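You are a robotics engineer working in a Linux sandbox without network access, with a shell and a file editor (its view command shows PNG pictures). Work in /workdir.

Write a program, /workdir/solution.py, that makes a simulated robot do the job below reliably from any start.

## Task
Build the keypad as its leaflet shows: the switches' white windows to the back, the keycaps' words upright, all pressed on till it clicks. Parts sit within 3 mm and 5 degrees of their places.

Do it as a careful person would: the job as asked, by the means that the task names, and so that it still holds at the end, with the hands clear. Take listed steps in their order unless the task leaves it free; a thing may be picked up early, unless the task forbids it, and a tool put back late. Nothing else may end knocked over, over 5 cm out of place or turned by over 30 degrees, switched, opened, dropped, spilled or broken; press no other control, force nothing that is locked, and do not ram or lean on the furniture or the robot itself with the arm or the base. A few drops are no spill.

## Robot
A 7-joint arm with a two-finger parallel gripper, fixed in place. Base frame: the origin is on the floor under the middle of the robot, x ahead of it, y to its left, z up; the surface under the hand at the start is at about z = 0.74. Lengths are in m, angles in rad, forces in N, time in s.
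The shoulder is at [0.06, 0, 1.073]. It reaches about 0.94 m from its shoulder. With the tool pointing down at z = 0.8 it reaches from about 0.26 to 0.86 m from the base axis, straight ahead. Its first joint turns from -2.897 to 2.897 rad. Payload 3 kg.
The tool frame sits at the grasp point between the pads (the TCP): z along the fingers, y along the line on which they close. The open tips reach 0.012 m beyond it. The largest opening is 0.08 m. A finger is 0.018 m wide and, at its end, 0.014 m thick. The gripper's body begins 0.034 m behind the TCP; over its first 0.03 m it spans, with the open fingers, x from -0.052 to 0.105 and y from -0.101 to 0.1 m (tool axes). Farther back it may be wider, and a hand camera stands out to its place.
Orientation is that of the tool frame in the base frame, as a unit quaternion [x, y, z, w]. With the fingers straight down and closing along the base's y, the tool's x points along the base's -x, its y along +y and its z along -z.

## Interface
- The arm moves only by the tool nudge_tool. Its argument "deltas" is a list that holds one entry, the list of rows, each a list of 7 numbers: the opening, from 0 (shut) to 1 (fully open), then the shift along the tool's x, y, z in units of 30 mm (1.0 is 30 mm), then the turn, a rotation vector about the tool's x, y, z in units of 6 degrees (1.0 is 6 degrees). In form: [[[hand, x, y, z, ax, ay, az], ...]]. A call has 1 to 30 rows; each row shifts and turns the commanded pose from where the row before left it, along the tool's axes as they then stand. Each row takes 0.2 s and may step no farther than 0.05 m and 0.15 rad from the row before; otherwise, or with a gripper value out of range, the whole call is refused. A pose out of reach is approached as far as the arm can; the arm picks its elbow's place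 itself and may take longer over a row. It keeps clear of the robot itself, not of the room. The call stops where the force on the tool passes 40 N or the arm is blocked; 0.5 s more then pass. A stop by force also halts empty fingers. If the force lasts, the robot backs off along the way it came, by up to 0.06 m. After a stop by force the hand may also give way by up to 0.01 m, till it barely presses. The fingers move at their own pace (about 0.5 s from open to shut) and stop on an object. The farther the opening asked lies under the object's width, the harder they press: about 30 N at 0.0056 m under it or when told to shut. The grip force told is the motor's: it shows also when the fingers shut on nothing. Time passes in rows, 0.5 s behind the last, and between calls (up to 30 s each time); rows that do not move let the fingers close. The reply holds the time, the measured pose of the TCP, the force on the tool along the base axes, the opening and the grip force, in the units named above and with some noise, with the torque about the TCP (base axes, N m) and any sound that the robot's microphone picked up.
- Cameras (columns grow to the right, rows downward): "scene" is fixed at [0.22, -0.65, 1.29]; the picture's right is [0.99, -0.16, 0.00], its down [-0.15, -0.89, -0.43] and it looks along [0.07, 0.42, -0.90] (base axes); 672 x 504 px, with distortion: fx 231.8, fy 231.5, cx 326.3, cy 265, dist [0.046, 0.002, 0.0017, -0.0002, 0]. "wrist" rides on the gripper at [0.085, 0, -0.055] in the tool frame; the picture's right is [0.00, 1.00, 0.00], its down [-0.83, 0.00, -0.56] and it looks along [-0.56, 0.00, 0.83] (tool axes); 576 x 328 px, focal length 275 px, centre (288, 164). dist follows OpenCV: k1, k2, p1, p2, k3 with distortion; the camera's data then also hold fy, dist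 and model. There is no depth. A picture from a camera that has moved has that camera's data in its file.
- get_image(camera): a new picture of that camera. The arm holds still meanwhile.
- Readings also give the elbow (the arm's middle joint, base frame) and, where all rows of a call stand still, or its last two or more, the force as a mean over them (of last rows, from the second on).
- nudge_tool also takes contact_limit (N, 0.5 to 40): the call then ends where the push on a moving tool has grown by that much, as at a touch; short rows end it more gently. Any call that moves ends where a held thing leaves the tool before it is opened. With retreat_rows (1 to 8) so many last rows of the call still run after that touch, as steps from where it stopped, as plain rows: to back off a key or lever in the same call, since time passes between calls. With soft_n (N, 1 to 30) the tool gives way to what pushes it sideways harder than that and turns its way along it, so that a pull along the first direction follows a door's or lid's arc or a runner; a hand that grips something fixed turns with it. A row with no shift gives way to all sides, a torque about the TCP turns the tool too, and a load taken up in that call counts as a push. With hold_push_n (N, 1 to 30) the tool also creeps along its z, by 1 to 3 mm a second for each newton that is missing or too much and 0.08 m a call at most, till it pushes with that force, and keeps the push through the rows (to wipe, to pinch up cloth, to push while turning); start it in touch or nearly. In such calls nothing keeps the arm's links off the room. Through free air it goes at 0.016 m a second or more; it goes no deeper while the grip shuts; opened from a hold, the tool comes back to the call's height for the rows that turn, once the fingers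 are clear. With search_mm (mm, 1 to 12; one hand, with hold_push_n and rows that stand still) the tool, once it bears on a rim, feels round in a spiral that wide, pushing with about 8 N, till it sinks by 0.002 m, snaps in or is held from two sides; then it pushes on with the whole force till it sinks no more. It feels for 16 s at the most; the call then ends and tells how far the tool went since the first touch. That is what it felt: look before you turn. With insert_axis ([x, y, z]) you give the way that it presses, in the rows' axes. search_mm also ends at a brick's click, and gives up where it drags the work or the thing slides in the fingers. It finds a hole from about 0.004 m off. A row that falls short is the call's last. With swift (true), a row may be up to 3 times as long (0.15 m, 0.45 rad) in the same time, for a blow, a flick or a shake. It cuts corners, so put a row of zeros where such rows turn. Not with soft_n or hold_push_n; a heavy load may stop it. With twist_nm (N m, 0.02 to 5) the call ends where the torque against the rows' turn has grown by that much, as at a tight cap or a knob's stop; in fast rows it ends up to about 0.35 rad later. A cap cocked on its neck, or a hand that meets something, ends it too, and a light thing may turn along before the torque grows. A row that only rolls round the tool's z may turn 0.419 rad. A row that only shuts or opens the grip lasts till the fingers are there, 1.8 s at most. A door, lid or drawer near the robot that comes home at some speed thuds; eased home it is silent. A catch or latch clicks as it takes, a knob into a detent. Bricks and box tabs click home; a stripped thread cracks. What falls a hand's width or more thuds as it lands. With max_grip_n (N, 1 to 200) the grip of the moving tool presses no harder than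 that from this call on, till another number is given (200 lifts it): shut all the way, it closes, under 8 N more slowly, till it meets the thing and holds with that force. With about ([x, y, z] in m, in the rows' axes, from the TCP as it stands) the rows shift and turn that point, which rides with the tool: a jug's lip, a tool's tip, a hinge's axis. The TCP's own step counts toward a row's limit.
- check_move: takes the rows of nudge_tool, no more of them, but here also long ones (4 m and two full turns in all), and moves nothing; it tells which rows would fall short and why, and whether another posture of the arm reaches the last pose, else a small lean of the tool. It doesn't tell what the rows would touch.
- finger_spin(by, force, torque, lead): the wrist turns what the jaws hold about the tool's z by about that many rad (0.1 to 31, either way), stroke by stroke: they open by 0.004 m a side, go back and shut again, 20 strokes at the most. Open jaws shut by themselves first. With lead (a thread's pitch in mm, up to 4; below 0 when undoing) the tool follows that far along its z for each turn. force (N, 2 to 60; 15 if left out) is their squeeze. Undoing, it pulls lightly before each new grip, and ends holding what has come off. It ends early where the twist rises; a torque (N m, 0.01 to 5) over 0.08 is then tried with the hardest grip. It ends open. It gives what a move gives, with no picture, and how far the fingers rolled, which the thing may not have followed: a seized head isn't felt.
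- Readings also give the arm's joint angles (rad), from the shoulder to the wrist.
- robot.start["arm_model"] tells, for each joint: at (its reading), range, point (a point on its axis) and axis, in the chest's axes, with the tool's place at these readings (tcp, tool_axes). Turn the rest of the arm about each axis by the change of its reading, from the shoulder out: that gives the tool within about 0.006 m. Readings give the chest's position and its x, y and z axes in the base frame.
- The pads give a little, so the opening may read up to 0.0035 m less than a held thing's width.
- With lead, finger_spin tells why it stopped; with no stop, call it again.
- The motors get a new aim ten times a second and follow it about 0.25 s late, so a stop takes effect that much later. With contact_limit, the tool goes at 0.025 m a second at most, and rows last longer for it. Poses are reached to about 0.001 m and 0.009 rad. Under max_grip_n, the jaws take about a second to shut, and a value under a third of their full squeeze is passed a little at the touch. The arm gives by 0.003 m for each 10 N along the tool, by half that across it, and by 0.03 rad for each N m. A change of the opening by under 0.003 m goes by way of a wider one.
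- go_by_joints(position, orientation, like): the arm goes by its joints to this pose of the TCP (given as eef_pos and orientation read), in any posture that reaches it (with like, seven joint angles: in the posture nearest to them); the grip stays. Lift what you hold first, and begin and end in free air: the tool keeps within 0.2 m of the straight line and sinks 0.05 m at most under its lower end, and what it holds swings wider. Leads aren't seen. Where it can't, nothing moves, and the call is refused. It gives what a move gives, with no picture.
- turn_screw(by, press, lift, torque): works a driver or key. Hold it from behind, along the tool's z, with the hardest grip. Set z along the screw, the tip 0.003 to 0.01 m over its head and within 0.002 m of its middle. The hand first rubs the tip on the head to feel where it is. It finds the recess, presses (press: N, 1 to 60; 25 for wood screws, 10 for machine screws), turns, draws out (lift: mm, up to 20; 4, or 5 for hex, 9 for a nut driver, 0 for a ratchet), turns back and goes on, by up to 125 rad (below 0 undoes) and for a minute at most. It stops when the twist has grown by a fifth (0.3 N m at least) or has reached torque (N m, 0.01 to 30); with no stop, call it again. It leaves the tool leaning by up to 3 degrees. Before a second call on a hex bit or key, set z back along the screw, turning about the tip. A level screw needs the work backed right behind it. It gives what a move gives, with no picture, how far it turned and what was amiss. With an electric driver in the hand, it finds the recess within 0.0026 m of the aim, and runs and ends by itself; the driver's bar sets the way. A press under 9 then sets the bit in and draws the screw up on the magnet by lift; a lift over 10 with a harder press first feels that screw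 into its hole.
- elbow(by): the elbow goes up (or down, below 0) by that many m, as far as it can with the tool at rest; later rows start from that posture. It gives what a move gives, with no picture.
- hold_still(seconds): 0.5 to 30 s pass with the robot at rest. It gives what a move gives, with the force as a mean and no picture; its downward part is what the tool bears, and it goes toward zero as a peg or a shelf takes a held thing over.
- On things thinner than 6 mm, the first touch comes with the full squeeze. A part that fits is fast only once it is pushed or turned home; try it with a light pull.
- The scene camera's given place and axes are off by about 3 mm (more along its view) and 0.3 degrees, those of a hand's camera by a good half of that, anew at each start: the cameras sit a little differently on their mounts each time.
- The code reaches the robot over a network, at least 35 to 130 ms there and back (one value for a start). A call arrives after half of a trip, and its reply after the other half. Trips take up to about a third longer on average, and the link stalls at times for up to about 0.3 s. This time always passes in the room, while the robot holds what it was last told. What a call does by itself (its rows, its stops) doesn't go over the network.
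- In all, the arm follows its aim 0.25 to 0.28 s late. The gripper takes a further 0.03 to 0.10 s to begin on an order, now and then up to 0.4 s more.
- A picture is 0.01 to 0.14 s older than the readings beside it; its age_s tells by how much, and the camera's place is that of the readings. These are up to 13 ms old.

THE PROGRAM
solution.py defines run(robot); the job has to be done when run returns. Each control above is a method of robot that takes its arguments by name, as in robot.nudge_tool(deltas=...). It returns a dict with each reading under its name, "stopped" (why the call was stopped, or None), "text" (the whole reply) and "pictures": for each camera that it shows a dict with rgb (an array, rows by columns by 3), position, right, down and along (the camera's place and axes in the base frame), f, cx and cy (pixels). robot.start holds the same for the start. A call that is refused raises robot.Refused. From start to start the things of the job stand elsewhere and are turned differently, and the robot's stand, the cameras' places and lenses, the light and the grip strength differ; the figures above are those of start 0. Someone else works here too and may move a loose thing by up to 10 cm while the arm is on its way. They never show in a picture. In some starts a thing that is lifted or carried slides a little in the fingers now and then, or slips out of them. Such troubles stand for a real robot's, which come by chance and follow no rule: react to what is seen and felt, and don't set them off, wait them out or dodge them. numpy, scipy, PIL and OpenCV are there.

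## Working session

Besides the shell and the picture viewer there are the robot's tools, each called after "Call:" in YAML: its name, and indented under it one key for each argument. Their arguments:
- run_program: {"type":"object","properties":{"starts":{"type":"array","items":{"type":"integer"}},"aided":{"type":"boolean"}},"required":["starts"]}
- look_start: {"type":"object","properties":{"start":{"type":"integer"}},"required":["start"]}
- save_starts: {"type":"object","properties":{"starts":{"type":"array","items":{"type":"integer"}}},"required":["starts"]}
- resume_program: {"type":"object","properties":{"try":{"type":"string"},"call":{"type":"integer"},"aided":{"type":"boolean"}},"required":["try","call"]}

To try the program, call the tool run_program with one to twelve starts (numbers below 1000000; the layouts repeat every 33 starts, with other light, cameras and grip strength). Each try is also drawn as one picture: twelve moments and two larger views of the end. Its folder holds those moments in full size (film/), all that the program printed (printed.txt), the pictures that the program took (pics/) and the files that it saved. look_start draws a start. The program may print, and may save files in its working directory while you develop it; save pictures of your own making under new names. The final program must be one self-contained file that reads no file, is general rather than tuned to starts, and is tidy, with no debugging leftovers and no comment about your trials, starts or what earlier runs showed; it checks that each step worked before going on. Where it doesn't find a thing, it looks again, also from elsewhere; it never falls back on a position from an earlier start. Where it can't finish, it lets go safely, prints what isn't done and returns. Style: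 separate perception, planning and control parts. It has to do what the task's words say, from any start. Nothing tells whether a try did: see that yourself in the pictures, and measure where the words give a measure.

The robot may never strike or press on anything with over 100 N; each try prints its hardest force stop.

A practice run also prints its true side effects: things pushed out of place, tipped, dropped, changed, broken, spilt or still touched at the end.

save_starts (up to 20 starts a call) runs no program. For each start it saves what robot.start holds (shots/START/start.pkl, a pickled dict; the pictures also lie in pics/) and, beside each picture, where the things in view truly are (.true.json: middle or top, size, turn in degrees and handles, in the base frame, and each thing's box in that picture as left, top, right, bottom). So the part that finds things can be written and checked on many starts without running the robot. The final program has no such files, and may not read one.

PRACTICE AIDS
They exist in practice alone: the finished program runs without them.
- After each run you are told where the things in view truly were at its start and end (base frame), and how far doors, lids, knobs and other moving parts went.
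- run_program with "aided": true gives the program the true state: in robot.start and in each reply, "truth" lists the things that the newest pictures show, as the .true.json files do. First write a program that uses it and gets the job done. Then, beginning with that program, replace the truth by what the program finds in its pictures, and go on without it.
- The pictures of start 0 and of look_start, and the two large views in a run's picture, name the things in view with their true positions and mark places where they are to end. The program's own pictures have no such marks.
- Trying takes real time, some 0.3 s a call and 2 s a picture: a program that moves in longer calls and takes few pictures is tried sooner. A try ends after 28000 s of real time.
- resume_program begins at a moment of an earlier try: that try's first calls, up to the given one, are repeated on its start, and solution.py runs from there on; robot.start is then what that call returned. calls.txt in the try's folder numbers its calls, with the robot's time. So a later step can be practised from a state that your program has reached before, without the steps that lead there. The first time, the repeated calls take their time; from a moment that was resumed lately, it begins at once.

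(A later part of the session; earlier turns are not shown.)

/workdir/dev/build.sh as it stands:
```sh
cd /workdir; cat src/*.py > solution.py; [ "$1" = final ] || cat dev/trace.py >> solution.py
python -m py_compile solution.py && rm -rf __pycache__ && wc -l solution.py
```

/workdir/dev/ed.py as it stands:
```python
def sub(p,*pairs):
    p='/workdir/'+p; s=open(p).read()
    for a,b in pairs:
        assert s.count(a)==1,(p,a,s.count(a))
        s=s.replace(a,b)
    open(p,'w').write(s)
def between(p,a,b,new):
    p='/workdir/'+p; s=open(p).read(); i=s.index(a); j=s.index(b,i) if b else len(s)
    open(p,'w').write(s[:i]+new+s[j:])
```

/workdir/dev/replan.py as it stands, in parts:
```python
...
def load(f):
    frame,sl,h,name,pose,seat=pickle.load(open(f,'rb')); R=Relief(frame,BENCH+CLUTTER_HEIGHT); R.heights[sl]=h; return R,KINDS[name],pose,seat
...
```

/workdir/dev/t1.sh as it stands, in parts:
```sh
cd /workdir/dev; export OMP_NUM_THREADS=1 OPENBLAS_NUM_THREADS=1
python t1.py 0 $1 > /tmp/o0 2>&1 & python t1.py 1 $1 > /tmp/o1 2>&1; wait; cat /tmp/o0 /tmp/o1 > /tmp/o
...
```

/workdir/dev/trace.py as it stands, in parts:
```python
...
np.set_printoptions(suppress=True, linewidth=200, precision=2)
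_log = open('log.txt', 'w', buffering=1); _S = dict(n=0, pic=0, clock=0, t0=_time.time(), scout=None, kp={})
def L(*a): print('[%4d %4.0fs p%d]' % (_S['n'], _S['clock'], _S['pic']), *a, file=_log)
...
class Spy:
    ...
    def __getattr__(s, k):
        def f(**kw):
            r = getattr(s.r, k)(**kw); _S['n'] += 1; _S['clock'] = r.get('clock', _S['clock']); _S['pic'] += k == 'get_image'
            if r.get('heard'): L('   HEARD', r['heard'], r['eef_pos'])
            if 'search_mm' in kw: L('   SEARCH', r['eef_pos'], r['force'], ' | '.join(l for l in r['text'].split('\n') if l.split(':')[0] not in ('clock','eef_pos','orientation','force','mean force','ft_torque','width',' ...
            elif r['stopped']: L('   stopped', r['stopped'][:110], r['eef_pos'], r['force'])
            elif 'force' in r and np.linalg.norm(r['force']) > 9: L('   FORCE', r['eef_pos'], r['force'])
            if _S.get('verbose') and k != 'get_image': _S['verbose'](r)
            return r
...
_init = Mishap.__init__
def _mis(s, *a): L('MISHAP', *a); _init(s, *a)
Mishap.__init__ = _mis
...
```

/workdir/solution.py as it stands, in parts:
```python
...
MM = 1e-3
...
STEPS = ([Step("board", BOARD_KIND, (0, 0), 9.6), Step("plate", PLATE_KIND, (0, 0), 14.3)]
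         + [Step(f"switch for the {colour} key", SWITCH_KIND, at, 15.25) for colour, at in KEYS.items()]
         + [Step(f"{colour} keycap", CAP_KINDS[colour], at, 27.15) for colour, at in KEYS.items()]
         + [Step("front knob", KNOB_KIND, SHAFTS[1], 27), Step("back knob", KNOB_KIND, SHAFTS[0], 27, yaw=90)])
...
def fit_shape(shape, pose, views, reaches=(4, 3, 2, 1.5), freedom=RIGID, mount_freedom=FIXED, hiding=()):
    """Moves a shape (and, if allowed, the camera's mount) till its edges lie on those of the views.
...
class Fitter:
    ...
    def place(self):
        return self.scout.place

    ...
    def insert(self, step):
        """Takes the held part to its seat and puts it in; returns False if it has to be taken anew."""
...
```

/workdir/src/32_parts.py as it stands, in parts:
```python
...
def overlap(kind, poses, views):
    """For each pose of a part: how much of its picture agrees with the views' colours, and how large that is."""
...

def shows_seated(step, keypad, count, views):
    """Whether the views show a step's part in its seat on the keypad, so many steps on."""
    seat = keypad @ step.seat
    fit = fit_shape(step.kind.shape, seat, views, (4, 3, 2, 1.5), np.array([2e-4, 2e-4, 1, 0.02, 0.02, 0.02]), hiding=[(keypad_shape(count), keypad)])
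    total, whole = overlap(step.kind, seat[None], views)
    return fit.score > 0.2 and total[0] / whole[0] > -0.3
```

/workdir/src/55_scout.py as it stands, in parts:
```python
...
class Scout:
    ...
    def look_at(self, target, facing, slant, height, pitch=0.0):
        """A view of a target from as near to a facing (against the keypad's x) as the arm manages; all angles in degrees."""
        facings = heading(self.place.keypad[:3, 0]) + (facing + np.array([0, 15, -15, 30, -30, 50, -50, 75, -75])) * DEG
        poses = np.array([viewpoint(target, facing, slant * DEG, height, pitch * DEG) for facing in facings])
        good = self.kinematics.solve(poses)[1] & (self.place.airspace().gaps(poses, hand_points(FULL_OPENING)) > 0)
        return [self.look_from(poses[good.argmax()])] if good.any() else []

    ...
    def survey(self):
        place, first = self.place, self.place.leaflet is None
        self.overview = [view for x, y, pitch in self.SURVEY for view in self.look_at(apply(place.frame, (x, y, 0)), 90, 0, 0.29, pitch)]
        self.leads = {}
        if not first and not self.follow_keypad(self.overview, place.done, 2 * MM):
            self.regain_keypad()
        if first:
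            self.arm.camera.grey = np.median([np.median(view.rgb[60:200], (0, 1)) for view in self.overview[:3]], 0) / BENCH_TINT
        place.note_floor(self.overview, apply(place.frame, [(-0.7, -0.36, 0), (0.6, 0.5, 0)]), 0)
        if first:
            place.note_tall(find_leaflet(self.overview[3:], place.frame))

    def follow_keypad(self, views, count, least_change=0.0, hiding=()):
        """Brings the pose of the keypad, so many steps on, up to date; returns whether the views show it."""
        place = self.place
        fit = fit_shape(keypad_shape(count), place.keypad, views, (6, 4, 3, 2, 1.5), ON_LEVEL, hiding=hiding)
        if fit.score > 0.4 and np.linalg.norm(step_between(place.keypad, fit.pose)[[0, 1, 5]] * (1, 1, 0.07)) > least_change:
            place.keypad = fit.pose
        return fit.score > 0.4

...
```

Call:
run_program:
  starts: [67,69,74,75]

```text
start 67: the program ran to its end; ended at 148 s after 93 calls; force stops 0; side effects: none; picture: runs/026_start67/film.png
truly, at the start (base frame, m): keypad board middle [0.365, -0.584, 0.764], turned -135.0 degrees; switch plate middle [0.428, -0.646, 0.754], turned -135.0 degrees; key switch middle [0.151, -0.459, 0.749], turned -43.0 degrees; red keycap middle [0.083, -0.682, 0.751], turned 36.0 degrees; key switch middle [0.213, -0.586, 0.749], turned 56.0 degrees; green keycap middle [0.302, -0.357, 0.745], turned 96.0 degrees; key switch middle [0.529, -0.501, 0.755], turned 160.0 degrees; yellow keycap middle [0.014, -0.585, 0.745], turned -165.0 degrees; key switch middle [0.195, -0.404, 0.749], turned 105.0 degrees; blue keycap middle [0.326, -0.764, 0.745], turned 178.0 degrees; key switch middle [0.227, -0.365, 0.749], turned 52.0 degrees; white keycap middle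 [0.286, -0.74, 0.745], turned 122.0 degrees; key switch middle [0.387, -0.201, 0.749], turned -57.0 degrees; purple keycap middle [0.266, -0.393, 0.745], turned -42.0 degrees; key switch middle [0.546, -0.536, 0.749], turned -89.0 degrees; orange keycap middle [0.148, -0.662, 0.751], turned 148.0 degrees
truly, at the end (base frame, m): keypad board middle [0.286, -0.505, 0.769], turned -135.0 degrees; switch plate middle [0.428, -0.646, 0.754], turned -135.0 degrees; key switch middle [0.151, -0.459, 0.749], turned -43.0 degrees; red keycap middle [0.083, -0.682, 0.751], turned 36.0 degrees; key switch middle [0.213, -0.586, 0.749], turned 56.0 degrees; green keycap middle [0.302, -0.357, 0.745], turned 96.0 degrees; key switch middle [0.529, -0.501, 0.755], turned 160.0 degrees; yellow keycap middle [0.014, -0.585, 0.745], turned -165.0 degrees; key switch middle [0.195, -0.404, 0.749], turned 105.0 degrees; blue keycap middle [0.326, -0.764, 0.745], turned 178.0 degrees; key switch middle [0.227, -0.365, 0.749], turned 52.0 degrees; white keycap middle [0.286, -0.74, 0.745], turned 122.0 degrees; key switch middle [0.387, -0.201, 0.749], turned -57.0 degrees; purple keycap middle [0.266, -0.393, 0.745], turned -42.0 degrees; key switch middle [0.546, -0.536, 0.749], turned -89.0 degrees; orange keycap middle [0.148, -0.662, 0.751], turned 148.0 degrees
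Trouble: the board does not show in its seat.
Trouble: the arm fell short.
Trouble: the arm fell short.
Trouble: the arm fell short.
Trouble: the arm fell short.
Not done: board, plate, switch for the red key, switch for the white key, switch for the green key, switch for the purple key, switch for the yellow key, switch for the orange key, switch for the blue key, red keycap, white keycap, green keycap, purple keycap, yellow keycap, orange keycap, blue keycap, front knob, back knob

start 69: the program ran to its end; ended at 459 s after 243 calls; force stops 0; side effects: none; picture: runs/026_start69/film.png
truly, at the start (base frame, m): keypad board middle [0.694, -0.142, 0.756], turned -2.0 degrees; switch plate middle [0.764, -0.054, 0.759], turned -90.0 degrees; key switch middle [0.523, 0.152, 0.755], turned 107.0 degrees; red keycap middle [0.795, -0.215, 0.745], turned 119.0 degrees; key switch middle [0.437, -0.033, 0.749], turned -176.0 degrees; green keycap middle [0.743, -0.223, 0.745], turned -174.0 degrees; key switch middle [0.766, 0.065, 0.749], turned -104.0 degrees; yellow keycap middle [0.599, -0.208, 0.751], turned -132.0 degrees; key switch middle [0.784, 0.114, 0.749], turned 128.0 degrees; blue keycap middle [0.791, -0.302, 0.745], turned -34.0 degrees; key switch middle [0.464, 0.227, 0.749], turned 44.0 degrees; white keycap middle [0.421, -0.1, 0.745], turned -72.0 degrees; key switch middle [0.521, 0.237, 0.749], turned 7.0 degrees; purple keycap middle [0.746, -0.3, 0.745], turned -75.0 degrees; key switch middle [0.6, 0.081, 0.755], turned 134.0 degrees; orange keycap middle [0.483, -0.078, 0.745], turned -73.0 degrees
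truly, at the end (base frame, m): keypad board middle [0.56, -0.055, 0.769], turned -90.0 degrees; switch plate middle [0.764, -0.054, 0.754], turned -90.0 degrees; key switch middle [0.523, 0.152, 0.755], turned 107.0 degrees; red keycap middle [0.795, -0.215, 0.745], turned 119.0 degrees; key switch middle [0.437, -0.033, 0.749], turned -176.0 degrees; green keycap middle [0.743, -0.223, 0.745], turned -174.0 degrees; key switch middle [0.766, 0.065, 0.749], turned -104.0 degrees; yellow keycap middle [0.599, -0.208, 0.751], turned -132.0 degrees; key switch middle [0.784, 0.114, 0.749], turned 128.0 degrees; blue keycap middle [0.791, -0.302, 0.745], turned -34.0 degrees; key switch middle [0.464, 0.227, 0.749], turned 44.0 degrees; white keycap middle [0.421, -0.1, 0.745], turned -72.0 degrees; key switch middle [0.521, 0.237, 0.749], turned 7.0 degrees; purple keycap middle [0.746, -0.3, 0.745], turned -75.0 degrees; key switch middle [0.6, 0.081, 0.755], turned 134.0 degrees; orange keycap middle [0.483, -0.078, 0.745], turned -73.0 degrees
Trouble: the board does not show in its seat.
Trouble: no board is to be seen.
Trouble: no board is to be seen.
Trouble: no board is to be seen.
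Trouble: no board is to be seen.
Not done: board, plate, switch for the red key, switch for the white key, switch for the green key, switch for the purple key, switch for the yellow key, switch for the orange key, switch for the blue key, red keycap, white keycap, green keycap, purple keycap, yellow keycap, orange keycap, blue keycap, front knob, back knob

start 74: the program ran to its end; ended at 457 s after 258 calls; force stops 0; side effects: none; picture: runs/026_start74/film.png
truly, at the start (base frame, m): keypad board middle [0.593, 0.393, 0.764], turned 133.0 degrees; switch plate middle [0.7, 0.414, 0.754], turned -45.0 degrees; red keycap middle [0.616, -0.05, 0.745], turned -168.0 degrees; key switch middle [0.439, 0.287, 0.749], turned 11.0 degrees; green keycap middle [0.511, 0.159, 0.745], turned 152.0 degrees; key switch middle [0.601, 0.136, 0.749], turned 87.0 degrees; yellow keycap middle [0.764, 0.135, 0.751], turned 47.0 degrees; blue keycap middle [0.779, 0.33, 0.745], turned 153.0 degrees; white keycap middle [0.631, 0.086, 0.745], turned -99.0 degrees; purple keycap middle [0.571, 0.167, 0.745], turned 158.0 degrees; orange keycap middle [0.682, 0.151, 0.751], turned 161.0 degrees; knurled knob middle [0.719, 0.275, 0.748], turned -162.0 degrees; keypad base middle [0.576, 0.286, 0.756], turned -45.0 degrees
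truly, at the end (base frame, m): keypad board middle [0.577, 0.287, 0.769], turned -45.0 degrees; switch plate middle [0.7, 0.414, 0.754], turned -45.0 degrees; red keycap middle [0.616, -0.05, 0.745], turned -168.0 degrees; green keycap middle [0.511, 0.159, 0.745], turned 152.0 degrees; yellow keycap middle [0.764, 0.135, 0.751], turned 47.0 degrees; blue keycap middle [0.779, 0.33, 0.745], turned 153.0 degrees; key switch middle [0.599, 0.559, 0.749], turned -31.0 degrees; white keycap middle [0.631, 0.086, 0.745], turned -99.0 degrees; orange keycap middle [0.682, 0.151, 0.751], turned 161.0 degrees; knurled knob middle [0.719, 0.275, 0.748], turned -162.0 degrees; knurled knob middle [0.85, 0.297, 0.748], turned 98.0 degrees; keypad base middle [0.576, 0.286, 0.756], turned -45.0 degrees; plate rest middle [0.67, 0.382, 0.747], turned -45.0 degrees; switch rack middle [0.482, 0.456, 0.746], turned -45.0 degrees; keycap board middle [0.753, 0.18, 0.743], turned -45.0 degrees; keypad leaflet middle [0.825, 0.527, 0.873], turned -43.0 degrees
Trouble: the board does not show in its seat.
Trouble: no board is to be seen.
Trouble: no board is to be seen.
Trouble: no board is to be seen.
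Trouble: no board is to be seen.
Not done: board, plate, switch for the red key, switch for the white key, switch for the green key, switch for the purple key, switch for the yellow key, switch for the orange key, switch for the blue key, red keycap, white keycap, green keycap, purple keycap, yellow keycap, orange keycap, blue keycap, front knob, back knob

start 75: the program ran to its end; ended at 407 s after 220 calls; force stops 0; side effects: none; picture: runs/026_start75/film.png
truly, at the start (base frame, m): keypad board middle [0.748, -0.208, 0.765], turned 143.0 degrees; switch plate middle [0.809, -0.154, 0.754], turned -90.0 degrees; key switch middle [0.532, -0.232, 0.749], turned -101.0 degrees; red keycap middle [0.5, -0.053, 0.745], turned 106.0 degrees; key switch middle [0.724, 0.154, 0.749], turned -35.0 degrees; green keycap middle [0.738, -0.34, 0.751], turned -160.0 degrees; key switch middle [0.532, 0.11, 0.749], turned -71.0 degrees; yellow keycap middle [0.606, -0.412, 0.751], turned -135.0 degrees; key switch middle [0.582, 0.136, 0.749], turned -55.0 degrees; blue keycap middle [0.424, -0.276, 0.745], turned -152.0 degrees; key switch middle [0.83, 0.011, 0.749], turned 105.0 degrees; white keycap middle [0.441, -0.398, 0.745], turned 131.0 degrees; key switch middle [0.616, -0.014, 0.755], turned -173.0 degrees; purple keycap middle [0.541, -0.358, 0.745], turned -77.0 degrees; key switch middle [0.788, -0.01, 0.755], turned 49.0 degrees; orange keycap middle [0.643, -0.263, 0.745], turned -147.0 degrees
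truly, at the end (base frame, m): keypad board middle [0.61, -0.155, 0.769], turned -90.0 degrees; switch plate middle [0.809, -0.154, 0.754], turned -90.0 degrees; key switch middle [0.532, -0.232, 0.749], turned -101.0 degrees; red keycap middle [0.5, -0.053, 0.745], turned 106.0 degrees; key switch middle [0.724, 0.154, 0.749], turned -35.0 degrees; green keycap middle [0.738, -0.34, 0.751], turned -160.0 degrees; key switch middle [0.532, 0.11, 0.749], turned -71.0 degrees; yellow keycap middle [0.606, -0.412, 0.751], turned -135.0 degrees; key switch middle [0.582, 0.136, 0.749], turned -55.0 degrees; blue keycap middle [0.424, -0.276, 0.745], turned -152.0 degrees; key switch middle [0.83, 0.011, 0.749], turned 105.0 degrees; white keycap middle [0.441, -0.398, 0.745], turned 131.0 degrees; key switch middle [0.616, -0.014, 0.755], turned -173.0 degrees; purple keycap middle [0.541, -0.358, 0.745], turned -77.0 degrees; key switch middle [0.788, -0.01, 0.755], turned 49.0 degrees; orange keycap middle [0.643, -0.263, 0.745], turned -147.0 degrees
Trouble: the fingers do not hold the board as they should.
Trouble: the board does not show in its seat.
Trouble: no board is to be seen.
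Trouble: no board is to be seen.
Trouble: no board is to be seen.
Not done: board, plate, switch for the red key, switch for the white key, switch for the green key, switch for the purple key, switch for the yellow key, switch for the orange key, switch for the blue key, red keycap, white keycap, green keycap, purple keycap, yellow keycap, orange keycap, blue keycap, front knob, back knob
```

```bash
cd /workdir; for s in 67 69 74 75; do echo == $s; awk '/STEP board/{f=1} f' runs/026_start$s/log.txt | cut -c1-250 | head -32; done; tail -12 runs/026_start67/calls.txt | cut -c1-200
```

```text
== 67
[  24   44s p12] STEP board real 38
[  28   54s p14]   seen board [13, 14] [ 364.6 -583.9  756.2] yaw -135.1 tilt 0.1 edge 0.79 ov 0.85  belief 2.71
[  28   54s p14]   grasp MOUNTS hold 0 r 0.659 twist -73 lean 0 pitch 0 askew 0 open 7.0 tip [ 0.  -3.2]
[  30   61s p15]   fit pick [15] score 0.80 moved [ 0.03 -0.19  0.53 -0.04  0.09 -0.03]
[  30   61s p15]   fit pick [13, 14, 15] score 0.76 moved [ 0.01 -0.13  0.36 -0.15  0.04 -0.02]
[  34   67s p15]   picked w 57.0 off [-0.12  0.   -0.23]
[  36   70s p16]   fit follow_keypad [16] score 0.69 moved [ 0.43  0.37  0.    0.    0.   -0.05]
[  36   70s p16]   fit regard_held [16] score 0.80 moved [ 0.24  0.03  0.26 -0.06 -0.04 -0.14]
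[  41   78s p16]   creep 0.3,-0.2,11.6(0,0,0.1) 0.2,0.2,10.3(0,1,-0.3) 0.3,0.1,9.3(-0,0,-0.4)
[  54   93s p16]   creep 0.3,0.1,8.0(0,0,-0.7) 0.4,0.2,7.0(0,0,-0.5) 0.3,0.2,4.9(0,0,-0.5) 0.1,0.2,3.9(0,0,-0.5) 0.3,0.4,2.5(-0,0,-0.5) 0.1,0.0,1.1(0,0,-0.3) 0.1,0.1,1.2(0,0,-0.3) 0.5,0.3,0.1(-0,0,-0.2) 0.5,0.4,0.1(0,-0,2.4) 0.6,0.7,0.1(-0,-1,5.2) 0.
[  54   93s p16]   let go [ 286.3 -505.3  770.2] yaw 44.9 tilt 179.9 F [-1.24 -0.81  7.19]
[  58  100s p17]   fit follow_keypad [17] score 0.66 moved [-0.35  0.02  0.    0.    0.   -0.05]
[  58  100s p17]   fit shows_seated [17] score 0.00 moved [0. 0. 0. 0. 0. 0.]
[  58  100s p17]   seated board False ov 0.91 kp [ 286.3 -505.   752. ] yaw -135.2 tilt 0.0
[  60  102s p18]   fit follow_keypad [17, 18] score 0.67 moved [ 0.17  0.12  0.    0.   -0.   -0.02]
[  60  102s p18]   fit shows_seated [17, 18] score 0.00 moved [0. 0. 0. 0. 0. 0.]
[  60  102s p18]   seated board False ov 0.92 kp [ 286.2 -505.2  752. ] yaw -135.3 tilt 0.0
[  62  105s p19]   fit follow_keypad [17, 18, 19] score 0.67 moved [-0.01 -0.01  0.    0.   -0.   -0.03]
[  62  105s p19]   fit shows_seated [17, 18, 19] score 0.00 moved [0. 0. 0. 0. 0. 0.]
[  62  105s p19]   seated board False ov 0.91 kp [ 286.2 -505.2  752. ] yaw -135.3 tilt 0.0
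[  62  105s p19] MISHAP the board does not show in its seat
[  75  127s p23] MISHAP the arm fell short
[  80  133s p23] MISHAP the arm fell short
[  85  138s p23] MISHAP the arm fell short
[  90  144s p23] MISHAP the arm fell short
[  93  148s p23] END real 114
== 69
[  26   48s p13] STEP board real 43
[  30   58s p15]   seen board [14, 15] [ 693.8 -140.2  748.9] yaw -2.3 tilt 14.8 edge 0.76 ov 0.74  belief 2.55
[  30   58s p15]   grasp rest 0 hold 4 r 0.693 twist 99 lean 3 pitch 12 askew 0 open 7.0 tip [-0.31 11.53]
[  33   72s p16]   fit pick [16] score 0.80 moved [-0.31  0.24  0.26  0.08  0.08 -0.05]
[  33   72s p16]   fit pick [14, 15, 16] score 0.75 moved [-0.22  0.18  0.34  0.11  0.08 -0.04]
[  40   82s p16]   picked w 4.7 off [ 0.17  0.   -0.58]
[  42   88s p16]    stopped stopped in row 7: the force on the tool changed by as much as was asked; the commanded pose now lies on the ro [0.4114, -0.2354, 0.7659] [0.4, -0.7, 0.4]
[  43   89s p16]    stopped stopped in row 1: the force on the tool changed by as much as was asked; the commanded pose now lies on the ro [0.4122, -0.2341, 0.7657] [0.3, 0.3, 0.4]
[  43   89s p16]   let go [ 412.2 -234.1  765.7] yaw 179.8 tilt 168.1 F [0.3 0.3 0.4]
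[  49   99s p18]   seen board [17, 18] [ 393.7 -188.3  742.8] yaw -90.0 tilt 1.4 edge 0.79 ov 0.85  belief 2.68
[  49   99s p18]   grasp MOUNTS hold 0 r 0.383 twist 119 lean 1 pitch 0 askew 0 open 7.0 tip [ 0. -2.]
[  52  112s p19]   fit pick [19] score 0.82 moved [-0.05 -0.2   0.29 -0.11 -0.05  0.01]
[  52  112s p19]   fit pick [17, 18, 19] score 0.78 moved [-0.07 -0.13  0.22 -0.12 -0.01 -0.02]
[  59  122s p19]   picked w 57.2 off [-0.69  0.    0.18]
[  61  126s p20]   fit follow_keypad [20] score 0.80 moved [ 0.51 -0.66 -0.   -0.   -0.   -0.05]
[  61  126s p20]   fit regard_held [20] score 0.69 moved [-0.45 -0.12  0.63 -0.26 -0.35  0.19]
[  68  136s p20]   creep 0.0,-0.4,11.7(-0,-0,-0.5) -0.2,-0.3,10.7(-0,0,-0.5) -0.0,-0.1,9.5(-0,0,-0.1) -0.0,-0.1,9.5(-0,-0,-0.2) -0.2,-0.2,8.2(-0,0,-0.3)
[  78  148s p20]   creep -0.3,-0.3,7.2(0,0,-0.3) -0.1,0.1,5.6(-1,-0,0.1) -0.1,-0.3,4.0(-0,0,-0.3) -0.1,-0.1,2.6(-0,-0,-0.3) -0.4,0.1,1.3(0,-0,-0.4) -0.4,0.1,1.3(-0,-0,-0.2) -0.3,0.1,0.3(-0,0,-0.8) -0.3,-0.3,-0.0(-0,1,2.1) -0.3,-0.3,-0.0(-0,-1,5.3) -0
[  78  148s p20]   let go [559.7 -54.9 771.4] yaw -90.3 tilt 179.6 F [-1.35  0.    5.57]
[  82  156s p21]   fit follow_keypad [21] score 0.66 moved [-0.13 -0.09  0.    0.    0.    0.06]
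[  82  156s p21]   fit shows_seated [21] score 0.00 moved [0. 0. 0. 0. 0. 0.]
[  82  156s p21]   seated board False ov 0.89 kp [559.9 -55.2 752. ] yaw -90.1 tilt 0.0
[  84  158s p22]   fit follow_keypad [21, 22] score 0.67 moved [ 0.08  0.05 -0.    0.    0.   -0.02]
[  84  158s p22]   fit shows_seated [21, 22] score 0.00 moved [0. 0. 0. 0. 0. 0.]
[  84  158s p22]   seated board False ov 0.90 kp [559.9 -55.3 752. ] yaw -90.1 tilt 0.0
[  86  161s p23]   fit follow_keypad [21, 22, 23] score 0.63 moved [-0.04 -0.07 -0.    0.    0.    0.02]
[  86  161s p23]   fit shows_seated [21, 22, 23] score 0.00 moved [0. 0. 0. 0. 0. 0.]
[  86  161s p23]   seated board False ov 0.90 kp [559.9 -55.3 752. ] yaw -90.1 tilt 0.0
[  86  161s p23] MISHAP the board does not show in its seat
[ 100  187s p29]   fit follow_keypad [24, 25, 26, 27, 28, 29] score 0.48 moved [ 0.49 -0.57 -0.    0.    0.   -0.22]
[ 100  187s p29] survey [24, 25, 26, 27, 28, 29] keypad [559.9 -55.3 752. ] yaw -90.1 tilt 0.0 leaflet [  2. 270.   0.] yaw -0.0 tilt 0.0
[ 100  187s p29] STEP board real 144
== 74
[  26   45s p12] STEP board real 34
[  30   55s p14]   seen board [13, 14] [594.2 392.4 756.9] yaw 132.6 tilt 7.2 edge 0.80 ov 0.90  belief 2.76
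[  30   55s p14]   grasp MOUNTS hold 0 r 0.663 twist 96 lean 7 pitch 0 askew 0 open 7.0 tip [ 0.  -3.2]
[  33   68s p15]   fit pick [15] score 0.67 moved [-0.17  0.    0.27  0.11 -0.04  0.08]
[  33   68s p15]   fit pick [13, 14, 15] score 0.75 moved [-0.05 -0.    0.09 -0.   -0.11  0.05]
[  40   78s p15]   picked w 56.6 off [-0.81  0.   -0.48]
[  42   84s p16]   fit follow_keypad [16] score 0.61 moved [ 0.17 -0.96  0.    0.   -0.    0.55]
[  42   84s p16]   fit regard_held [16] score 0.77 moved [ 0.4  -0.16  0.43  0.58 -0.18 -0.  ]
[  49   94s p16]   creep 0.7,0.9,11.5(-2,-1,0.8) 0.7,0.9,11.5(-2,-1,1.1) 0.5,0.9,11.3(-1,-0,2.2) 0.1,-0.1,9.6(-1,-0,-0.5) -0.0,-0.1,8.4(-0,0,-0.6)
[  60  108s p16]   creep -0.0,-0.0,6.3(-0,-0,-0.5) -0.2,-0.1,5.3(-0,-0,-0.7) 0.0,0.5,3.8(0,-2,-0.6) 0.3,0.4,1.8(0,-1,-0.4) -0.1,0.1,0.8(-0,-0,-0.1) -0.1,0.1,0.8(-0,-0,-0.3) -0.5,0.5,0.1(-1,-1,1.9) -0.4,0.5,0.1(-0,-0,2.6) -0.4,0.4,0.1(0,-1,2.5) -0.4,0
[  60  108s p16]   let go [576.  287.6 769.8] yaw 134.8 tilt 179.3 F [-0.57 -2.5   7.13]
[  64  115s p17]   fit follow_keypad [17] score 0.60 moved [-0.18  0.09  0.   -0.    0.   -0.03]
[  64  115s p17]   fit shows_seated [17] score 0.00 moved [0. 0. 0. 0. 0. 0.]
[  64  115s p17]   seated board False ov 0.90 kp [576.5 286.2 752. ] yaw -45.3 tilt 0.0
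[  66  118s p18]   fit follow_keypad [17, 18] score 0.61 moved [ 0.03 -0.05  0.   -0.    0.    0.  ]
[  66  118s p18]   fit shows_seated [17, 18] score 0.00 moved [0. 0. 0. 0. 0. 0.]
[  66  118s p18]   seated board False ov 0.91 kp [576.5 286.1 752. ] yaw -45.3 tilt 0.0
[  68  121s p19]   fit follow_keypad [17, 18, 19] score 0.64 moved [-0.09 -0.    0.   -0.    0.   -0.01]
[  68  121s p19]   fit shows_seated [17, 18, 19] score 0.00 moved [0. 0. 0. 0. 0. 0.]
[  68  121s p19]   seated board False ov 0.91 kp [576.4 286.2 752. ] yaw -45.3 tilt 0.0
[  68  121s p19] MISHAP the board does not show in its seat
[  82  145s p25]   fit follow_keypad [20, 21, 22, 23, 24, 25] score 0.39 moved [ 0.96 -1.99 -0.    0.    0.    0.67]
[  82  145s p25]   find_base 0.00 [0. 0. 0.] yaw 0.0 tilt 0.0
[  82  145s p25]   find_base 0.52 [575.4 283.6 752. ] yaw -45.4 tilt 0.0
[  82  145s p25]   find_base 0.46 [586.4 280.6 752. ] yaw -45.1 tilt 0.0
[  82  145s p25]   find_base 0.00 [0. 0. 0.] yaw 0.0 tilt 0.0
[  82  145s p25]   find_base 0.41 [797.2 744.  752. ] yaw -71.9 tilt 0.0
[  82  145s p25]   find_base 0.43 [1016.6  544.6  752. ] yaw -74.9 tilt 0.0
[  84  149s p26]   fit follow_keypad [26] score 0.53 moved [-1.14  2.48  0.    0.   -0.    0.03]
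[  84  149s p26] survey [20, 21, 22, 23, 24, 25] keypad [576.3 286.2 752. ] yaw -45.4 tilt 0.0 leaflet [  9.3 254.3   0. ] yaw 1.5 tilt 0.0
[  84  149s p26] STEP board real 110
[  97  172s p32]   fit follow_keypad [27, 28, 29, 30, 31, 32] score 0.38 moved [ 0.91 -1.89 -0.    0.    0.    0.19]
== 75
[  24   43s p12] STEP board real 36
[  28   53s p14]   seen board [13, 14] [ 748.3 -208.2  757.7] yaw 143.1 tilt 1.0 edge 0.72 ov 0.85  belief 2.35
[  28   53s p14]   grasp rest 0 hold 2 r 0.670 twist 10 lean 1 pitch 0 askew 0 open 7.0 tip [0. 7.]
[  30   62s p15]   fit pick [15] score 0.71 moved [-0.17 -0.28 -0.35 -0.27  0.24 -0.03]
[  30   62s p15]   fit pick [13, 14, 15] score 0.71 moved [ 0.04 -0.05  0.02  0.05  0.1  -0.  ]
[  34   68s p15] MISHAP the fingers do not hold the board as they should
[  35   69s p15]   let go [ 701.6 -193.3  775.7] yaw 173.1 tilt 178.9 F [-0.11 -0.14 -0.06]
[  49   92s p21]   fit follow_keypad [16, 17, 18, 19, 20, 21] score 0.65 moved [ 0.63 -0.32 -0.    0.    0.    0.27]
[  49   92s p21] survey [16, 17, 18, 19, 20, 21] keypad [ 609.9 -155.3  752. ] yaw -90.1 tilt 0.0 leaflet [ 36. 252.   0.] yaw -0.0 tilt 0.0
[  49   92s p21] STEP board real 70
[  53  101s p23]   seen board [22, 23] [ 748.3 -208.3  757.8] yaw 143.5 tilt 1.1 edge 0.74 ov 0.83  belief 2.45
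[  53  101s p23]   grasp MOUNTS hold 0 r 0.688 twist 159 lean 1 pitch 0 askew 0 open 21.0 tip [36.  -3.2]
[  56  117s p24]   fit pick [24] score 0.75 moved [ 0.35  0.16 -0.34 -0.06 -0.07  0.06]
[  56  117s p24]   fit pick [22, 23, 24] score 0.72 moved [ 0.08  0.06  0.01 -0.17  0.05  0.05]
[  63  127s p24]   picked w 57.7 off [-0.19  0.    0.37]
[  66  136s p25]   fit follow_keypad [25] score 0.51 moved [ 0.61  0.39 -0.   -0.    0.    0.05]
[  66  136s p25]   fit regard_held [25] score 0.23 moved [ 0.69 -0.17 -1.21  0.52 -0.44 -0.2 ]
[  68  140s p25]   let go [ 461.6 -204.6  754.1] yaw 90.4 tilt 179.3 F [ 0.1 -0.3 -0.9]
[  74  150s p27]   seen board [26, 27] [ 462.7 -168.5  743.5] yaw -92.9 tilt 1.3 edge 0.81 ov 0.85  belief 2.79
[  74  150s p27]   grasp MOUNTS hold 0 r 0.437 twist 110 lean 1 pitch 0 askew 0 open 7.0 tip [ 0.  -2.6]
[  77  163s p28]   fit pick [28] score 0.80 moved [-0.2  -0.18 -0.33 -0.11  0.02 -0.02]
[  77  163s p28]   fit pick [26, 27, 28] score 0.79 moved [-0.06 -0.09 -0.08 -0.07 -0.06 -0.06]
[  82  171s p28]   picked w 56.8 off [-0.21  0.    0.31]
[  84  173s p29]   fit follow_keypad [29] score 0.76 moved [ 0.18 -0.33  0.    0.   -0.   -0.07]
[  84  173s p29]   fit regard_held [29] score 0.72 moved [-1.04 -0.1  -0.2   0.06  0.1  -0.  ]
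[  90  182s p29]   creep 1.0,0.7,12.0(-0,-0,-0.1) 1.0,0.9,11.9(0,-0,2.4) 1.0,0.9,11.9(0,-0,2.5) 1.0,0.8,11.9(-0,2,4.2)
[  91  186s p29]    SEARCH [0.6104, -0.1556, 0.7716] [0.4, 0.0, 0.6] the tool went since the first touch: [-0.0002, 0.0013, -0.0122] | stopped in row 3: it sank and bears again, or is held from two sides; the commanded pose is now the measured one
[  95  190s p29]   creep -0.5,0.4,-0.2(-0,-1,2.3) -0.5,0.4,-0.2(-0,-2,5.1) -0.5,0.4,-0.2(0,-2,4.8) -0.5,0.3,-0.2(0,1,6.8)
[  95  190s p29]   let go [ 610.3 -155.6  771.6] yaw -90.2 tilt 179.3 F [ 0.59 -0.37  6.77]
[  99  197s p30]   fit follow_keypad [30] score 0.73 moved [ 0.17  0.4   0.    0.    0.   -0.06]
[  99  197s p30]   fit shows_seated [30] score 0.00 moved [0. 0. 0. 0. 0. 0.]
[  99  197s p30]   seated board False ov 0.91 kp [ 610.3 -155.4  752. ] yaw -90.2 tilt 0.0
82 135.5 s nudge_tool
83 136.5 s nudge_tool
84 137.2 s nudge_tool
85 138.0 s nudge_tool
86 139.4 s nudge_tool
87 140.9 s nudge_tool
88 142.1 s nudge_tool
89 143.0 s nudge_tool
90 143.8 s nudge_tool
91 145.2 s nudge_tool
92 146.7 s nudge_tool
93 147.9 s nudge_tool
```

```bash
cd /workdir; cat > /tmp/e.py <<'EOF'
import sys; sys.path.insert(0,'/workdir/dev')
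from ed import *
between('src/32_parts.py','def shows_seated',None,'''def shows_seated(step, keypad, count, views):
    """Whether the views show a step's part in its seat on the keypad, so many steps on."""
    seat = keypad @ step.seat
    others = [(other.kind.shape, keypad @ other.seat) for other in STEPS[:count] if other is not step and other.kind.small
              and np.linalg.norm(other.seat - step.seat) < 0.04 and other.seat[2, 3] >= step.seat[2, 3]]
    fit = fit_shape(step.kind.shape, seat, views, (4, 3, 2, 1.5), np.array([2e-4, 2e-4, 1, 0.02, 0.02, 0.02]), hiding=others)
    total, whole = overlap(step.kind, seat[None], views)
    return fit.score > 0.15 and total[0] / whole[0] > -0.3
''')
sub('src/55_scout.py',('''        if not first and not self.follow_keypad(self.overview, place.done, 2 * MM):
''','''        if not first and not self.follow_keypad(self.look_at(place.keypad[:3, 3], *self.AT_KEYPAD[0]), place.done):
'''))
sub('dev/trace.py',("def _mis(s, *a): L('MISHAP', *a);","def _mis(s, *a): r = _S['last']; L('MISHAP', *a, r['eef_pos'], 'w', r['width'], 'q', r['joint angles']);"),
("            if r.get('heard')","            if 'width' in r: _S['last'] = r\n            if r.get('heard')"),
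("            elif 'force' in r and","            elif 'short' in r['text']: L('   TEXT', [l for l in r['text'].split('\\n') if 'short' in l], r.get('joint angles'))\n            elif 'force' in r and"))
EOF
python /tmp/e.py && sh dev/build.sh; cat > /tmp/r.py <<'EOF'
def run(robot):
    print(robot.start['text'])
EOF
cp solution.py /tmp/sol_keep.py; cp /tmp/r.py solution.py
```

```text
1715 solution.py
```

Call:
resume_program:
  try: "runs/026_start67"
  call: 72

```text
start 67: the program ran to its end; ended at 123 s after 0 calls; force stops 0; side effects: none; picture: runs/027_start67/film.png
truly, at the start (base frame, m): keypad board middle [0.365, -0.584, 0.764], turned -135.0 degrees; switch plate middle [0.428, -0.646, 0.754], turned -135.0 degrees; key switch middle [0.151, -0.459, 0.749], turned -43.0 degrees; red keycap middle [0.083, -0.682, 0.751], turned 36.0 degrees; key switch middle [0.213, -0.586, 0.749], turned 56.0 degrees; green keycap middle [0.302, -0.357, 0.745], turned 96.0 degrees; key switch middle [0.529, -0.501, 0.755], turned 160.0 degrees; yellow keycap middle [0.014, -0.585, 0.745], turned -165.0 degrees; key switch middle [0.195, -0.404, 0.749], turned 105.0 degrees; blue keycap middle [0.326, -0.764, 0.745], turned 178.0 degrees; key switch middle [0.227, -0.365, 0.749], turned 52.0 degrees; white keycap middle [0.286, -0.74, 0.745], turned 122.0 degrees; key switch middle [0.387, -0.201, 0.749], turned -57.0 degrees; purple keycap middle [0.266, -0.393, 0.745], turned -42.0 degrees; key switch middle [0.546, -0.536, 0.749], turned -89.0 degrees; orange keycap middle [0.148, -0.662, 0.751], turned 148.0 degrees
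truly, at the end (base frame, m): keypad board middle [0.286, -0.505, 0.769], turned -135.0 degrees; switch plate middle [0.428, -0.646, 0.754], turned -135.0 degrees; key switch middle [0.151, -0.459, 0.749], turned -43.0 degrees; red keycap middle [0.083, -0.682, 0.751], turned 36.0 degrees; key switch middle [0.213, -0.586, 0.749], turned 56.0 degrees; green keycap middle [0.302, -0.357, 0.745], turned 96.0 degrees; key switch middle [0.529, -0.501, 0.755], turned 160.0 degrees; yellow keycap middle [0.014, -0.585, 0.745], turned -165.0 degrees; key switch middle [0.195, -0.404, 0.749], turned 105.0 degrees; blue keycap middle [0.326, -0.764, 0.745], turned 178.0 degrees; key switch middle [0.227, -0.365, 0.749], turned 52.0 degrees; white keycap middle [0.286, -0.74, 0.745], turned 122.0 degrees; key switch middle [0.387, -0.201, 0.749], turned -57.0 degrees; purple keycap middle [0.266, -0.393, 0.745], turned -42.0 degrees; key switch middle [0.546, -0.536, 0.749], turned -89.0 degrees; orange keycap middle [0.148, -0.662, 0.751], turned 148.0 degrees
taken
```

```bash
cd /workdir; cat > solution.py <<'EOF'
def run(robot):
    r=robot.hold_still(seconds=0.5); print(r['text'])
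    r=robot.nudge_tool(deltas=[[[1,0,0,0,0,0,0]]]); print(r['text'])
EOF
sed -n 62,78p runs/026_start67/calls.txt
```

```text
62 105.1 s get_image
63 107.5 s nudge_tool
64 109.1 s nudge_tool
65 112.7 s nudge_tool
66 112.7 s get_image
67 116.1 s nudge_tool
68 116.2 s get_image
69 120.2 s nudge_tool
70 120.2 s get_image
71 123.0 s nudge_tool
72 123.1 s get_image
73 125.3 s nudge_tool
74 126.0 s nudge_tool
75 126.8 s nudge_tool
76 128.2 s nudge_tool
77 129.9 s nudge_tool
78 130.9 s nudge_tool
```

Call:
resume_program:
  try: "runs/026_start67"
  call: 75

```text
start 67: the program ran to its end; ended at 128 s after 2 calls; force stops 0; side effects: none; picture: runs/028_start67/film.png
truly, at the start (base frame, m): keypad board middle [0.365, -0.584, 0.764], turned -135.0 degrees; switch plate middle [0.428, -0.646, 0.754], turned -135.0 degrees; key switch middle [0.151, -0.459, 0.749], turned -43.0 degrees; red keycap middle [0.083, -0.682, 0.751], turned 36.0 degrees; key switch middle [0.213, -0.586, 0.749], turned 56.0 degrees; green keycap middle [0.302, -0.357, 0.745], turned 96.0 degrees; key switch middle [0.529, -0.501, 0.755], turned 160.0 degrees; yellow keycap middle [0.014, -0.585, 0.745], turned -165.0 degrees; key switch middle [0.195, -0.404, 0.749], turned 105.0 degrees; blue keycap middle [0.326, -0.764, 0.745], turned 178.0 degrees; key switch middle [0.227, -0.365, 0.749], turned 52.0 degrees; white keycap middle [0.286, -0.74, 0.745], turned 122.0 degrees; key switch middle [0.387, -0.201, 0.749], turned -57.0 degrees; purple keycap middle [0.266, -0.393, 0.745], turned -42.0 degrees; key switch middle [0.546, -0.536, 0.749], turned -89.0 degrees; orange keycap middle [0.148, -0.662, 0.751], turned 148.0 degrees
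truly, at the end (base frame, m): keypad board middle [0.286, -0.505, 0.769], turned -135.0 degrees; switch plate middle [0.428, -0.646, 0.754], turned -135.0 degrees; key switch middle [0.151, -0.459, 0.749], turned -43.0 degrees; red keycap middle [0.083, -0.682, 0.751], turned 36.0 degrees; key switch middle [0.213, -0.586, 0.749], turned 56.0 degrees; key switch middle [0.529, -0.501, 0.755], turned 160.0 degrees; yellow keycap middle [0.014, -0.585, 0.745], turned -165.0 degrees; key switch middle [0.195, -0.404, 0.749], turned 105.0 degrees; blue keycap middle [0.326, -0.764, 0.745], turned 178.0 degrees; key switch middle [0.227, -0.365, 0.749], turned 52.0 degrees; white keycap middle [0.286, -0.74, 0.745], turned 122.0 degrees; key switch middle [0.546, -0.536, 0.749], turned -89.0 degrees; orange keycap middle [0.148, -0.662, 0.751], turned 148.0 degrees; knurled knob middle [0.307, -0.684, 0.748], turned 133.0 degrees; knurled knob middle [-0.009, -0.548, 0.748], turned 157.0 degrees; switch rack middle [0.459, -0.425, 0.746], turned -135.0 degrees
clock: 127.5
eef_pos: [0.4201, -0.4751, 0.9748]
orientation: [0.382, 0.924, -0.002, 0.002]
force: [0.1, -0.8, -0.6]
mean force: [-0.26, -0.42, -0.3]
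ft_torque: [-0.01, -0.01, 0.0]
width: 0.0799
grip_force: 0.2
joint angles: [-2.859, -1.134, 1.578, 1.916, 1.161, 1.414, -0.817]
elbow: [0.3584, 0.0017, 1.2097]
chest position: [-0.0001, -0.0001, 1.0731]
chest axes: [[1.0, 0.0, 0.0], [0.0, 1.0, 0.0], [0.0, 0.0, 1.0]]
clock: 128.3
eef_pos: [0.4201, -0.4751, 0.9747]
orientation: [0.382, 0.924, -0.002, 0.002]
force: [-0.3, 0.4, 0.0]
mean force: [-0.05, -0.16, 0.12]
ft_torque: [-0.03, -0.01, 0.02]
width: 0.0799
grip_force: 0.1
joint angles: [-2.859, -1.134, 1.578, 1.916, 1.161, 1.414, -0.817]
elbow: [0.3584, 0.0017, 1.2097]
joints allow a turn about the tool's z of: [2.793, -2.793]
chest position: [-0.0001, -0.0001, 1.0731]
chest axes: [[1.0, 0.0, 0.0], [0.0, 1.0, 0.0], [0.0, 0.0, 1.0]]
```

```bash
cd /workdir; cat > solution.py <<'EOF'
def run(robot):
    for by in (0.05,0.3,0.3):
        r=robot.elbow(by=by); print(r['clock'],r['eef_pos'],r['joint angles'],r['elbow'],r['stopped'], [l for l in r['text'].split('\n') if ':' not in l[:16]])
EOF
```

```text
(no output)
```

Call:
resume_program:
  try: "runs/026_start67"
  call: 75

```text
start 67: the program ran to its end; ended at 129 s after 3 calls; force stops 0; side effects: none; picture: runs/029_start67/film.png
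truly, at the start (base frame, m): keypad board middle [0.365, -0.584, 0.764], turned -135.0 degrees; switch plate middle [0.428, -0.646, 0.754], turned -135.0 degrees; key switch middle [0.151, -0.459, 0.749], turned -43.0 degrees; red keycap middle [0.083, -0.682, 0.751], turned 36.0 degrees; key switch middle [0.213, -0.586, 0.749], turned 56.0 degrees; green keycap middle [0.302, -0.357, 0.745], turned 96.0 degrees; key switch middle [0.529, -0.501, 0.755], turned 160.0 degrees; yellow keycap middle [0.014, -0.585, 0.745], turned -165.0 degrees; key switch middle [0.195, -0.404, 0.749], turned 105.0 degrees; blue keycap middle [0.326, -0.764, 0.745], turned 178.0 degrees; key switch middle [0.227, -0.365, 0.749], turned 52.0 degrees; white keycap middle [0.286, -0.74, 0.745], turned 122.0 degrees; key switch middle [0.387, -0.201, 0.749], turned -57.0 degrees; purple keycap middle [0.266, -0.393, 0.745], turned -42.0 degrees; key switch middle [0.546, -0.536, 0.749], turned -89.0 degrees; orange keycap middle [0.148, -0.662, 0.751], turned 148.0 degrees
truly, at the end (base frame, m): keypad board middle [0.286, -0.505, 0.769], turned -135.0 degrees; switch plate middle [0.428, -0.646, 0.754], turned -135.0 degrees; key switch middle [0.151, -0.459, 0.749], turned -43.0 degrees; red keycap middle [0.083, -0.682, 0.751], turned 36.0 degrees; key switch middle [0.213, -0.586, 0.749], turned 56.0 degrees; key switch middle [0.529, -0.501, 0.755], turned 160.0 degrees; yellow keycap middle [0.014, -0.585, 0.745], turned -165.0 degrees; key switch middle [0.195, -0.404, 0.749], turned 105.0 degrees; blue keycap middle [0.326, -0.764, 0.745], turned 178.0 degrees; key switch middle [0.227, -0.365, 0.749], turned 52.0 degrees; white keycap middle [0.286, -0.74, 0.745],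 turned 122.0 degrees; key switch middle [0.546, -0.536, 0.749], turned -89.0 degrees; orange keycap middle [0.148, -0.662, 0.751], turned 148.0 degrees; knurled knob middle [0.307, -0.684, 0.748], turned 133.0 degrees; knurled knob middle [-0.009, -0.548, 0.748], turned 157.0 degrees; switch rack middle [0.459, -0.425, 0.746], turned -135.0 degrees
127.4 [0.4203, -0.4742, 0.9751] [-2.855, -1.072, 1.609, 1.923, 1.11, 1.367, -0.798] [0.3502, 0.0012, 1.221] None ['out of reach, approached as far as the arm can: row 1']
128.3 [0.4203, -0.4743, 0.975] [-2.855, -1.073, 1.609, 1.923, 1.112, 1.367, -0.798] [0.3502, 0.0012, 1.221] None ['out of reach, approached as far as the arm can: row 1']
129.2 [0.4203, -0.4743, 0.975] [-2.855, -1.073, 1.609, 1.923, 1.112, 1.367, -0.798] [0.3502, 0.0012, 1.221] None ['out of reach, approached as far as the arm can: row 1']
```

```bash
cd /workdir; cat > /tmp/e.py <<'EOF'
import sys; sys.path.insert(0,'/workdir/dev')
from ed import *
sub('dev/trace.py',("            if 'width' in r: _S['last'] = r\n","            if 'width' in r: _S['last'] = r; print(_S['n'], k, len(kw.get('deltas', [[]])[0]), r['clock'], r['eef_pos'], r['joint angles'], r['elbow'], r['width'], r['force'], file=_jl)\n"),
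("_log = open(","_jl = open('joints.txt', 'w', buffering=1); _log = open("))
EOF
python /tmp/e.py && sh dev/build.sh; python - <<'EOF'
import pickle,numpy as np
s=pickle.load(open('/workdir/shots/1/start.pkl','rb')); print(s['joint angles'],s['eef_pos']); print(s['arm_model']['range'])
import glob
for n in range(0,33):
    s=pickle.load(open('/workdir/shots/%d/start.pkl'%n,'rb')); print(n,s['joint angles'],s['eef_pos'],s['orientation']) if n%4==0 else 0
EOF
```

```text
1715 solution.py
[-0.361, -0.124, -0.047, 2.47, -0.009, 0.796, -0.401] [0.4849, -0.184, 0.9801]
[[-2.86234, 2.86234], [-1.72788, 1.72788], [-2.86234, 2.86234], [0.10472, 3.03687], [-2.86234, 2.86234], [-0.57596, 3.12414], [-3.64774, 2.07694]]
0 [-1.262, -0.422, -0.023, 2.585, -0.01, 0.981, -1.278] [0.1719, -0.3824, 1.0427] [0.0, 1.0, 0.0, 0.0]
4 [0.262, -0.237, 0.016, 2.578, 0.005, 0.801, 0.272] [0.471, 0.1164, 0.9849] [0.0, 1.0, 0.0, 0.0]
8 [0.962, -0.042, 0.002, 2.194, 0.0, 0.99, 0.962] [0.3591, 0.4295, 1.0435] [0.0, 1.0, 0.0, 0.0]
12 [-0.251, -0.517, -0.016, 2.775, -0.01, 0.883, -0.258] [0.4003, -0.0924, 1.0012] [0.0, 1.0, 0.0, 0.0]
16 [0.108, -0.424, -0.836, 2.456, -0.368, 1.012, -0.48] [0.3768, -0.3057, 1.0384] [0.0, 1.0, 0.0, 0.0]
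20 [0.054, -0.145, 0.0, 2.498, 0.0, 0.789, 0.054] [0.5136, 0.0246, 0.9786] [0.0, 1.0, 0.0, 0.0]
24 [-0.237, -0.449, -0.028, 2.717, -0.016, 0.873, -0.251] [0.4196, -0.0969, 1.0031] [0.0, 1.0, 0.0, 0.0]
28 [-0.531, -0.26, -0.026, 2.532, -0.009, 0.869, -0.55] [0.4275, -0.2286, 1.0079] [0.0, 1.0, 0.0, 0.0]
32 [0.117, -0.267, 0.019, 2.548, 0.007, 0.86, 0.129] [0.4854, 0.0576, 1.0045] [0.0, 1.0, 0.0, 0.0]
```

Call:
run_program:
  starts: [67,69]

```text
start 67: the program ran to its end; ended at 198 s after 132 calls; force stops 0; side effects: none; picture: runs/030_start67/film.png
truly, at the start (base frame, m): keypad board middle [0.365, -0.584, 0.764], turned -135.0 degrees; switch plate middle [0.428, -0.646, 0.754], turned -135.0 degrees; key switch middle [0.151, -0.459, 0.749], turned -43.0 degrees; red keycap middle [0.083, -0.682, 0.751], turned 36.0 degrees; key switch middle [0.213, -0.586, 0.749], turned 56.0 degrees; green keycap middle [0.302, -0.357, 0.745], turned 96.0 degrees; key switch middle [0.529, -0.501, 0.755], turned 160.0 degrees; yellow keycap middle [0.014, -0.585, 0.745], turned -165.0 degrees; key switch middle [0.195, -0.404, 0.749], turned 105.0 degrees; blue keycap middle [0.326, -0.764, 0.745], turned 178.0 degrees; key switch middle [0.227, -0.365, 0.749], turned 52.0 degrees; white keycap middle [0.286, -0.74, 0.745], turned 122.0 degrees; key switch middle [0.387, -0.201, 0.749], turned -57.0 degrees; purple keycap middle [0.266, -0.393, 0.745], turned -42.0 degrees; key switch middle [0.546, -0.536, 0.749], turned -89.0 degrees; orange keycap middle [0.148, -0.662, 0.751], turned 148.0 degrees
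truly, at the end (base frame, m): keypad board middle [0.286, -0.505, 0.769], turned -135.0 degrees; switch plate middle [0.428, -0.646, 0.754], turned -135.0 degrees; key switch middle [0.151, -0.459, 0.749], turned -43.0 degrees; red keycap middle [0.083, -0.682, 0.751], turned 36.0 degrees; key switch middle [0.213, -0.586, 0.749], turned 56.0 degrees; key switch middle [0.529, -0.501, 0.755], turned 160.0 degrees; yellow keycap middle [0.014, -0.585, 0.745], turned -165.0 degrees; key switch middle [0.195, -0.404, 0.749], turned 105.0 degrees; blue keycap middle [0.326, -0.764, 0.745], turned 178.0 degrees; key switch middle [0.227, -0.365, 0.749], turned 52.0 degrees; white keycap middle [0.286, -0.74, 0.745], turned 122.0 degrees; purple keycap middle [0.266, -0.393, 0.745], turned -42.0 degrees; key switch middle [0.546, -0.536, 0.749], turned -89.0 degrees; orange keycap middle [0.148, -0.662, 0.751], turned 148.0 degrees; knurled knob middle [0.307, -0.684, 0.748], turned 133.0 degrees; knurled knob middle [-0.009, -0.548, 0.748], turned 157.0 degrees
Trouble: the arm fell short.
Trouble: the arm fell short.
Trouble: the arm fell short.
Trouble: the arm fell short.
Trouble: the arm fell short.
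Trouble: the arm fell short.
Trouble: the arm fell short.
Trouble: the arm fell short.
Trouble: the arm fell short.
Trouble: the arm fell short.
Not done: plate, switch for the red key, switch for the white key, switch for the green key, switch for the purple key, switch for the yellow key, switch for the orange key, switch for the blue key, red keycap, white keycap, green keycap, purple keycap, yellow keycap, orange keycap, blue keycap, front knob, back knob

start 69: the program ran to its end; ended at 1306 s after 647 calls; force stops 1, the hardest at 40 N; side effects: none; picture: runs/030_start69/film.png
truly, at the start (base frame, m): keypad board middle [0.694, -0.142, 0.756], turned -2.0 degrees; switch plate middle [0.764, -0.054, 0.759], turned -90.0 degrees; key switch middle [0.523, 0.152, 0.755], turned 107.0 degrees; red keycap middle [0.795, -0.215, 0.745], turned 119.0 degrees; key switch middle [0.437, -0.033, 0.749], turned -176.0 degrees; green keycap middle [0.743, -0.223, 0.745], turned -174.0 degrees; key switch middle [0.766, 0.065, 0.749], turned -104.0 degrees; yellow keycap middle [0.599, -0.208, 0.751], turned -132.0 degrees; key switch middle [0.784, 0.114, 0.749], turned 128.0 degrees; blue keycap middle [0.791, -0.302, 0.745], turned -34.0 degrees; key switch middle [0.464, 0.227, 0.749], turned 44.0 degrees; white keycap middle [0.421, -0.1, 0.745], turned -72.0 degrees; key switch middle [0.521, 0.237, 0.749], turned 7.0 degrees; purple keycap middle [0.746, -0.3, 0.745], turned -75.0 degrees; key switch middle [0.6, 0.081, 0.755], turned 134.0 degrees; orange keycap middle [0.483, -0.078, 0.745], turned -73.0 degrees
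truly, at the end (base frame, m): keypad board middle [0.56, -0.055, 0.769], turned -90.0 degrees; switch plate middle [0.56, -0.055, 0.764], turned -89.0 degrees; red keycap middle [0.543, -0.001, 0.779], turned -89.0 degrees; key switch middle [0.575, -0.012, 0.768], turned -90.0 degrees; green keycap middle [0.544, -0.023, 0.779], turned -90.0 degrees; key switch middle [0.543, -0.001, 0.768], turned -90.0 degrees; yellow keycap middle [0.544, -0.045, 0.779], turned -90.0 degrees; key switch middle [0.576, -0.056, 0.768], turned -89.0 degrees; blue keycap middle [0.544, -0.067, 0.779], turned -90.0 degrees; white keycap middle [0.575, -0.012, 0.779], turned -90.0 degrees; purple keycap middle [0.576, -0.034, 0.779], turned -89.0 degrees; key switch middle [0.576, -0.034, 0.768], turned -89.0 degrees; orange keycap middle [0.576, -0.056, 0.779], turned -90.0 degrees; knurled knob middle [0.544, -0.101, 0.779], turned -75.0 degrees; knurled knob middle [0.576, -0.101, 0.779], turned -176.0 degrees; keypad base middle [0.56, -0.055, 0.756], turned -90.0 degrees
The keypad is built.
```

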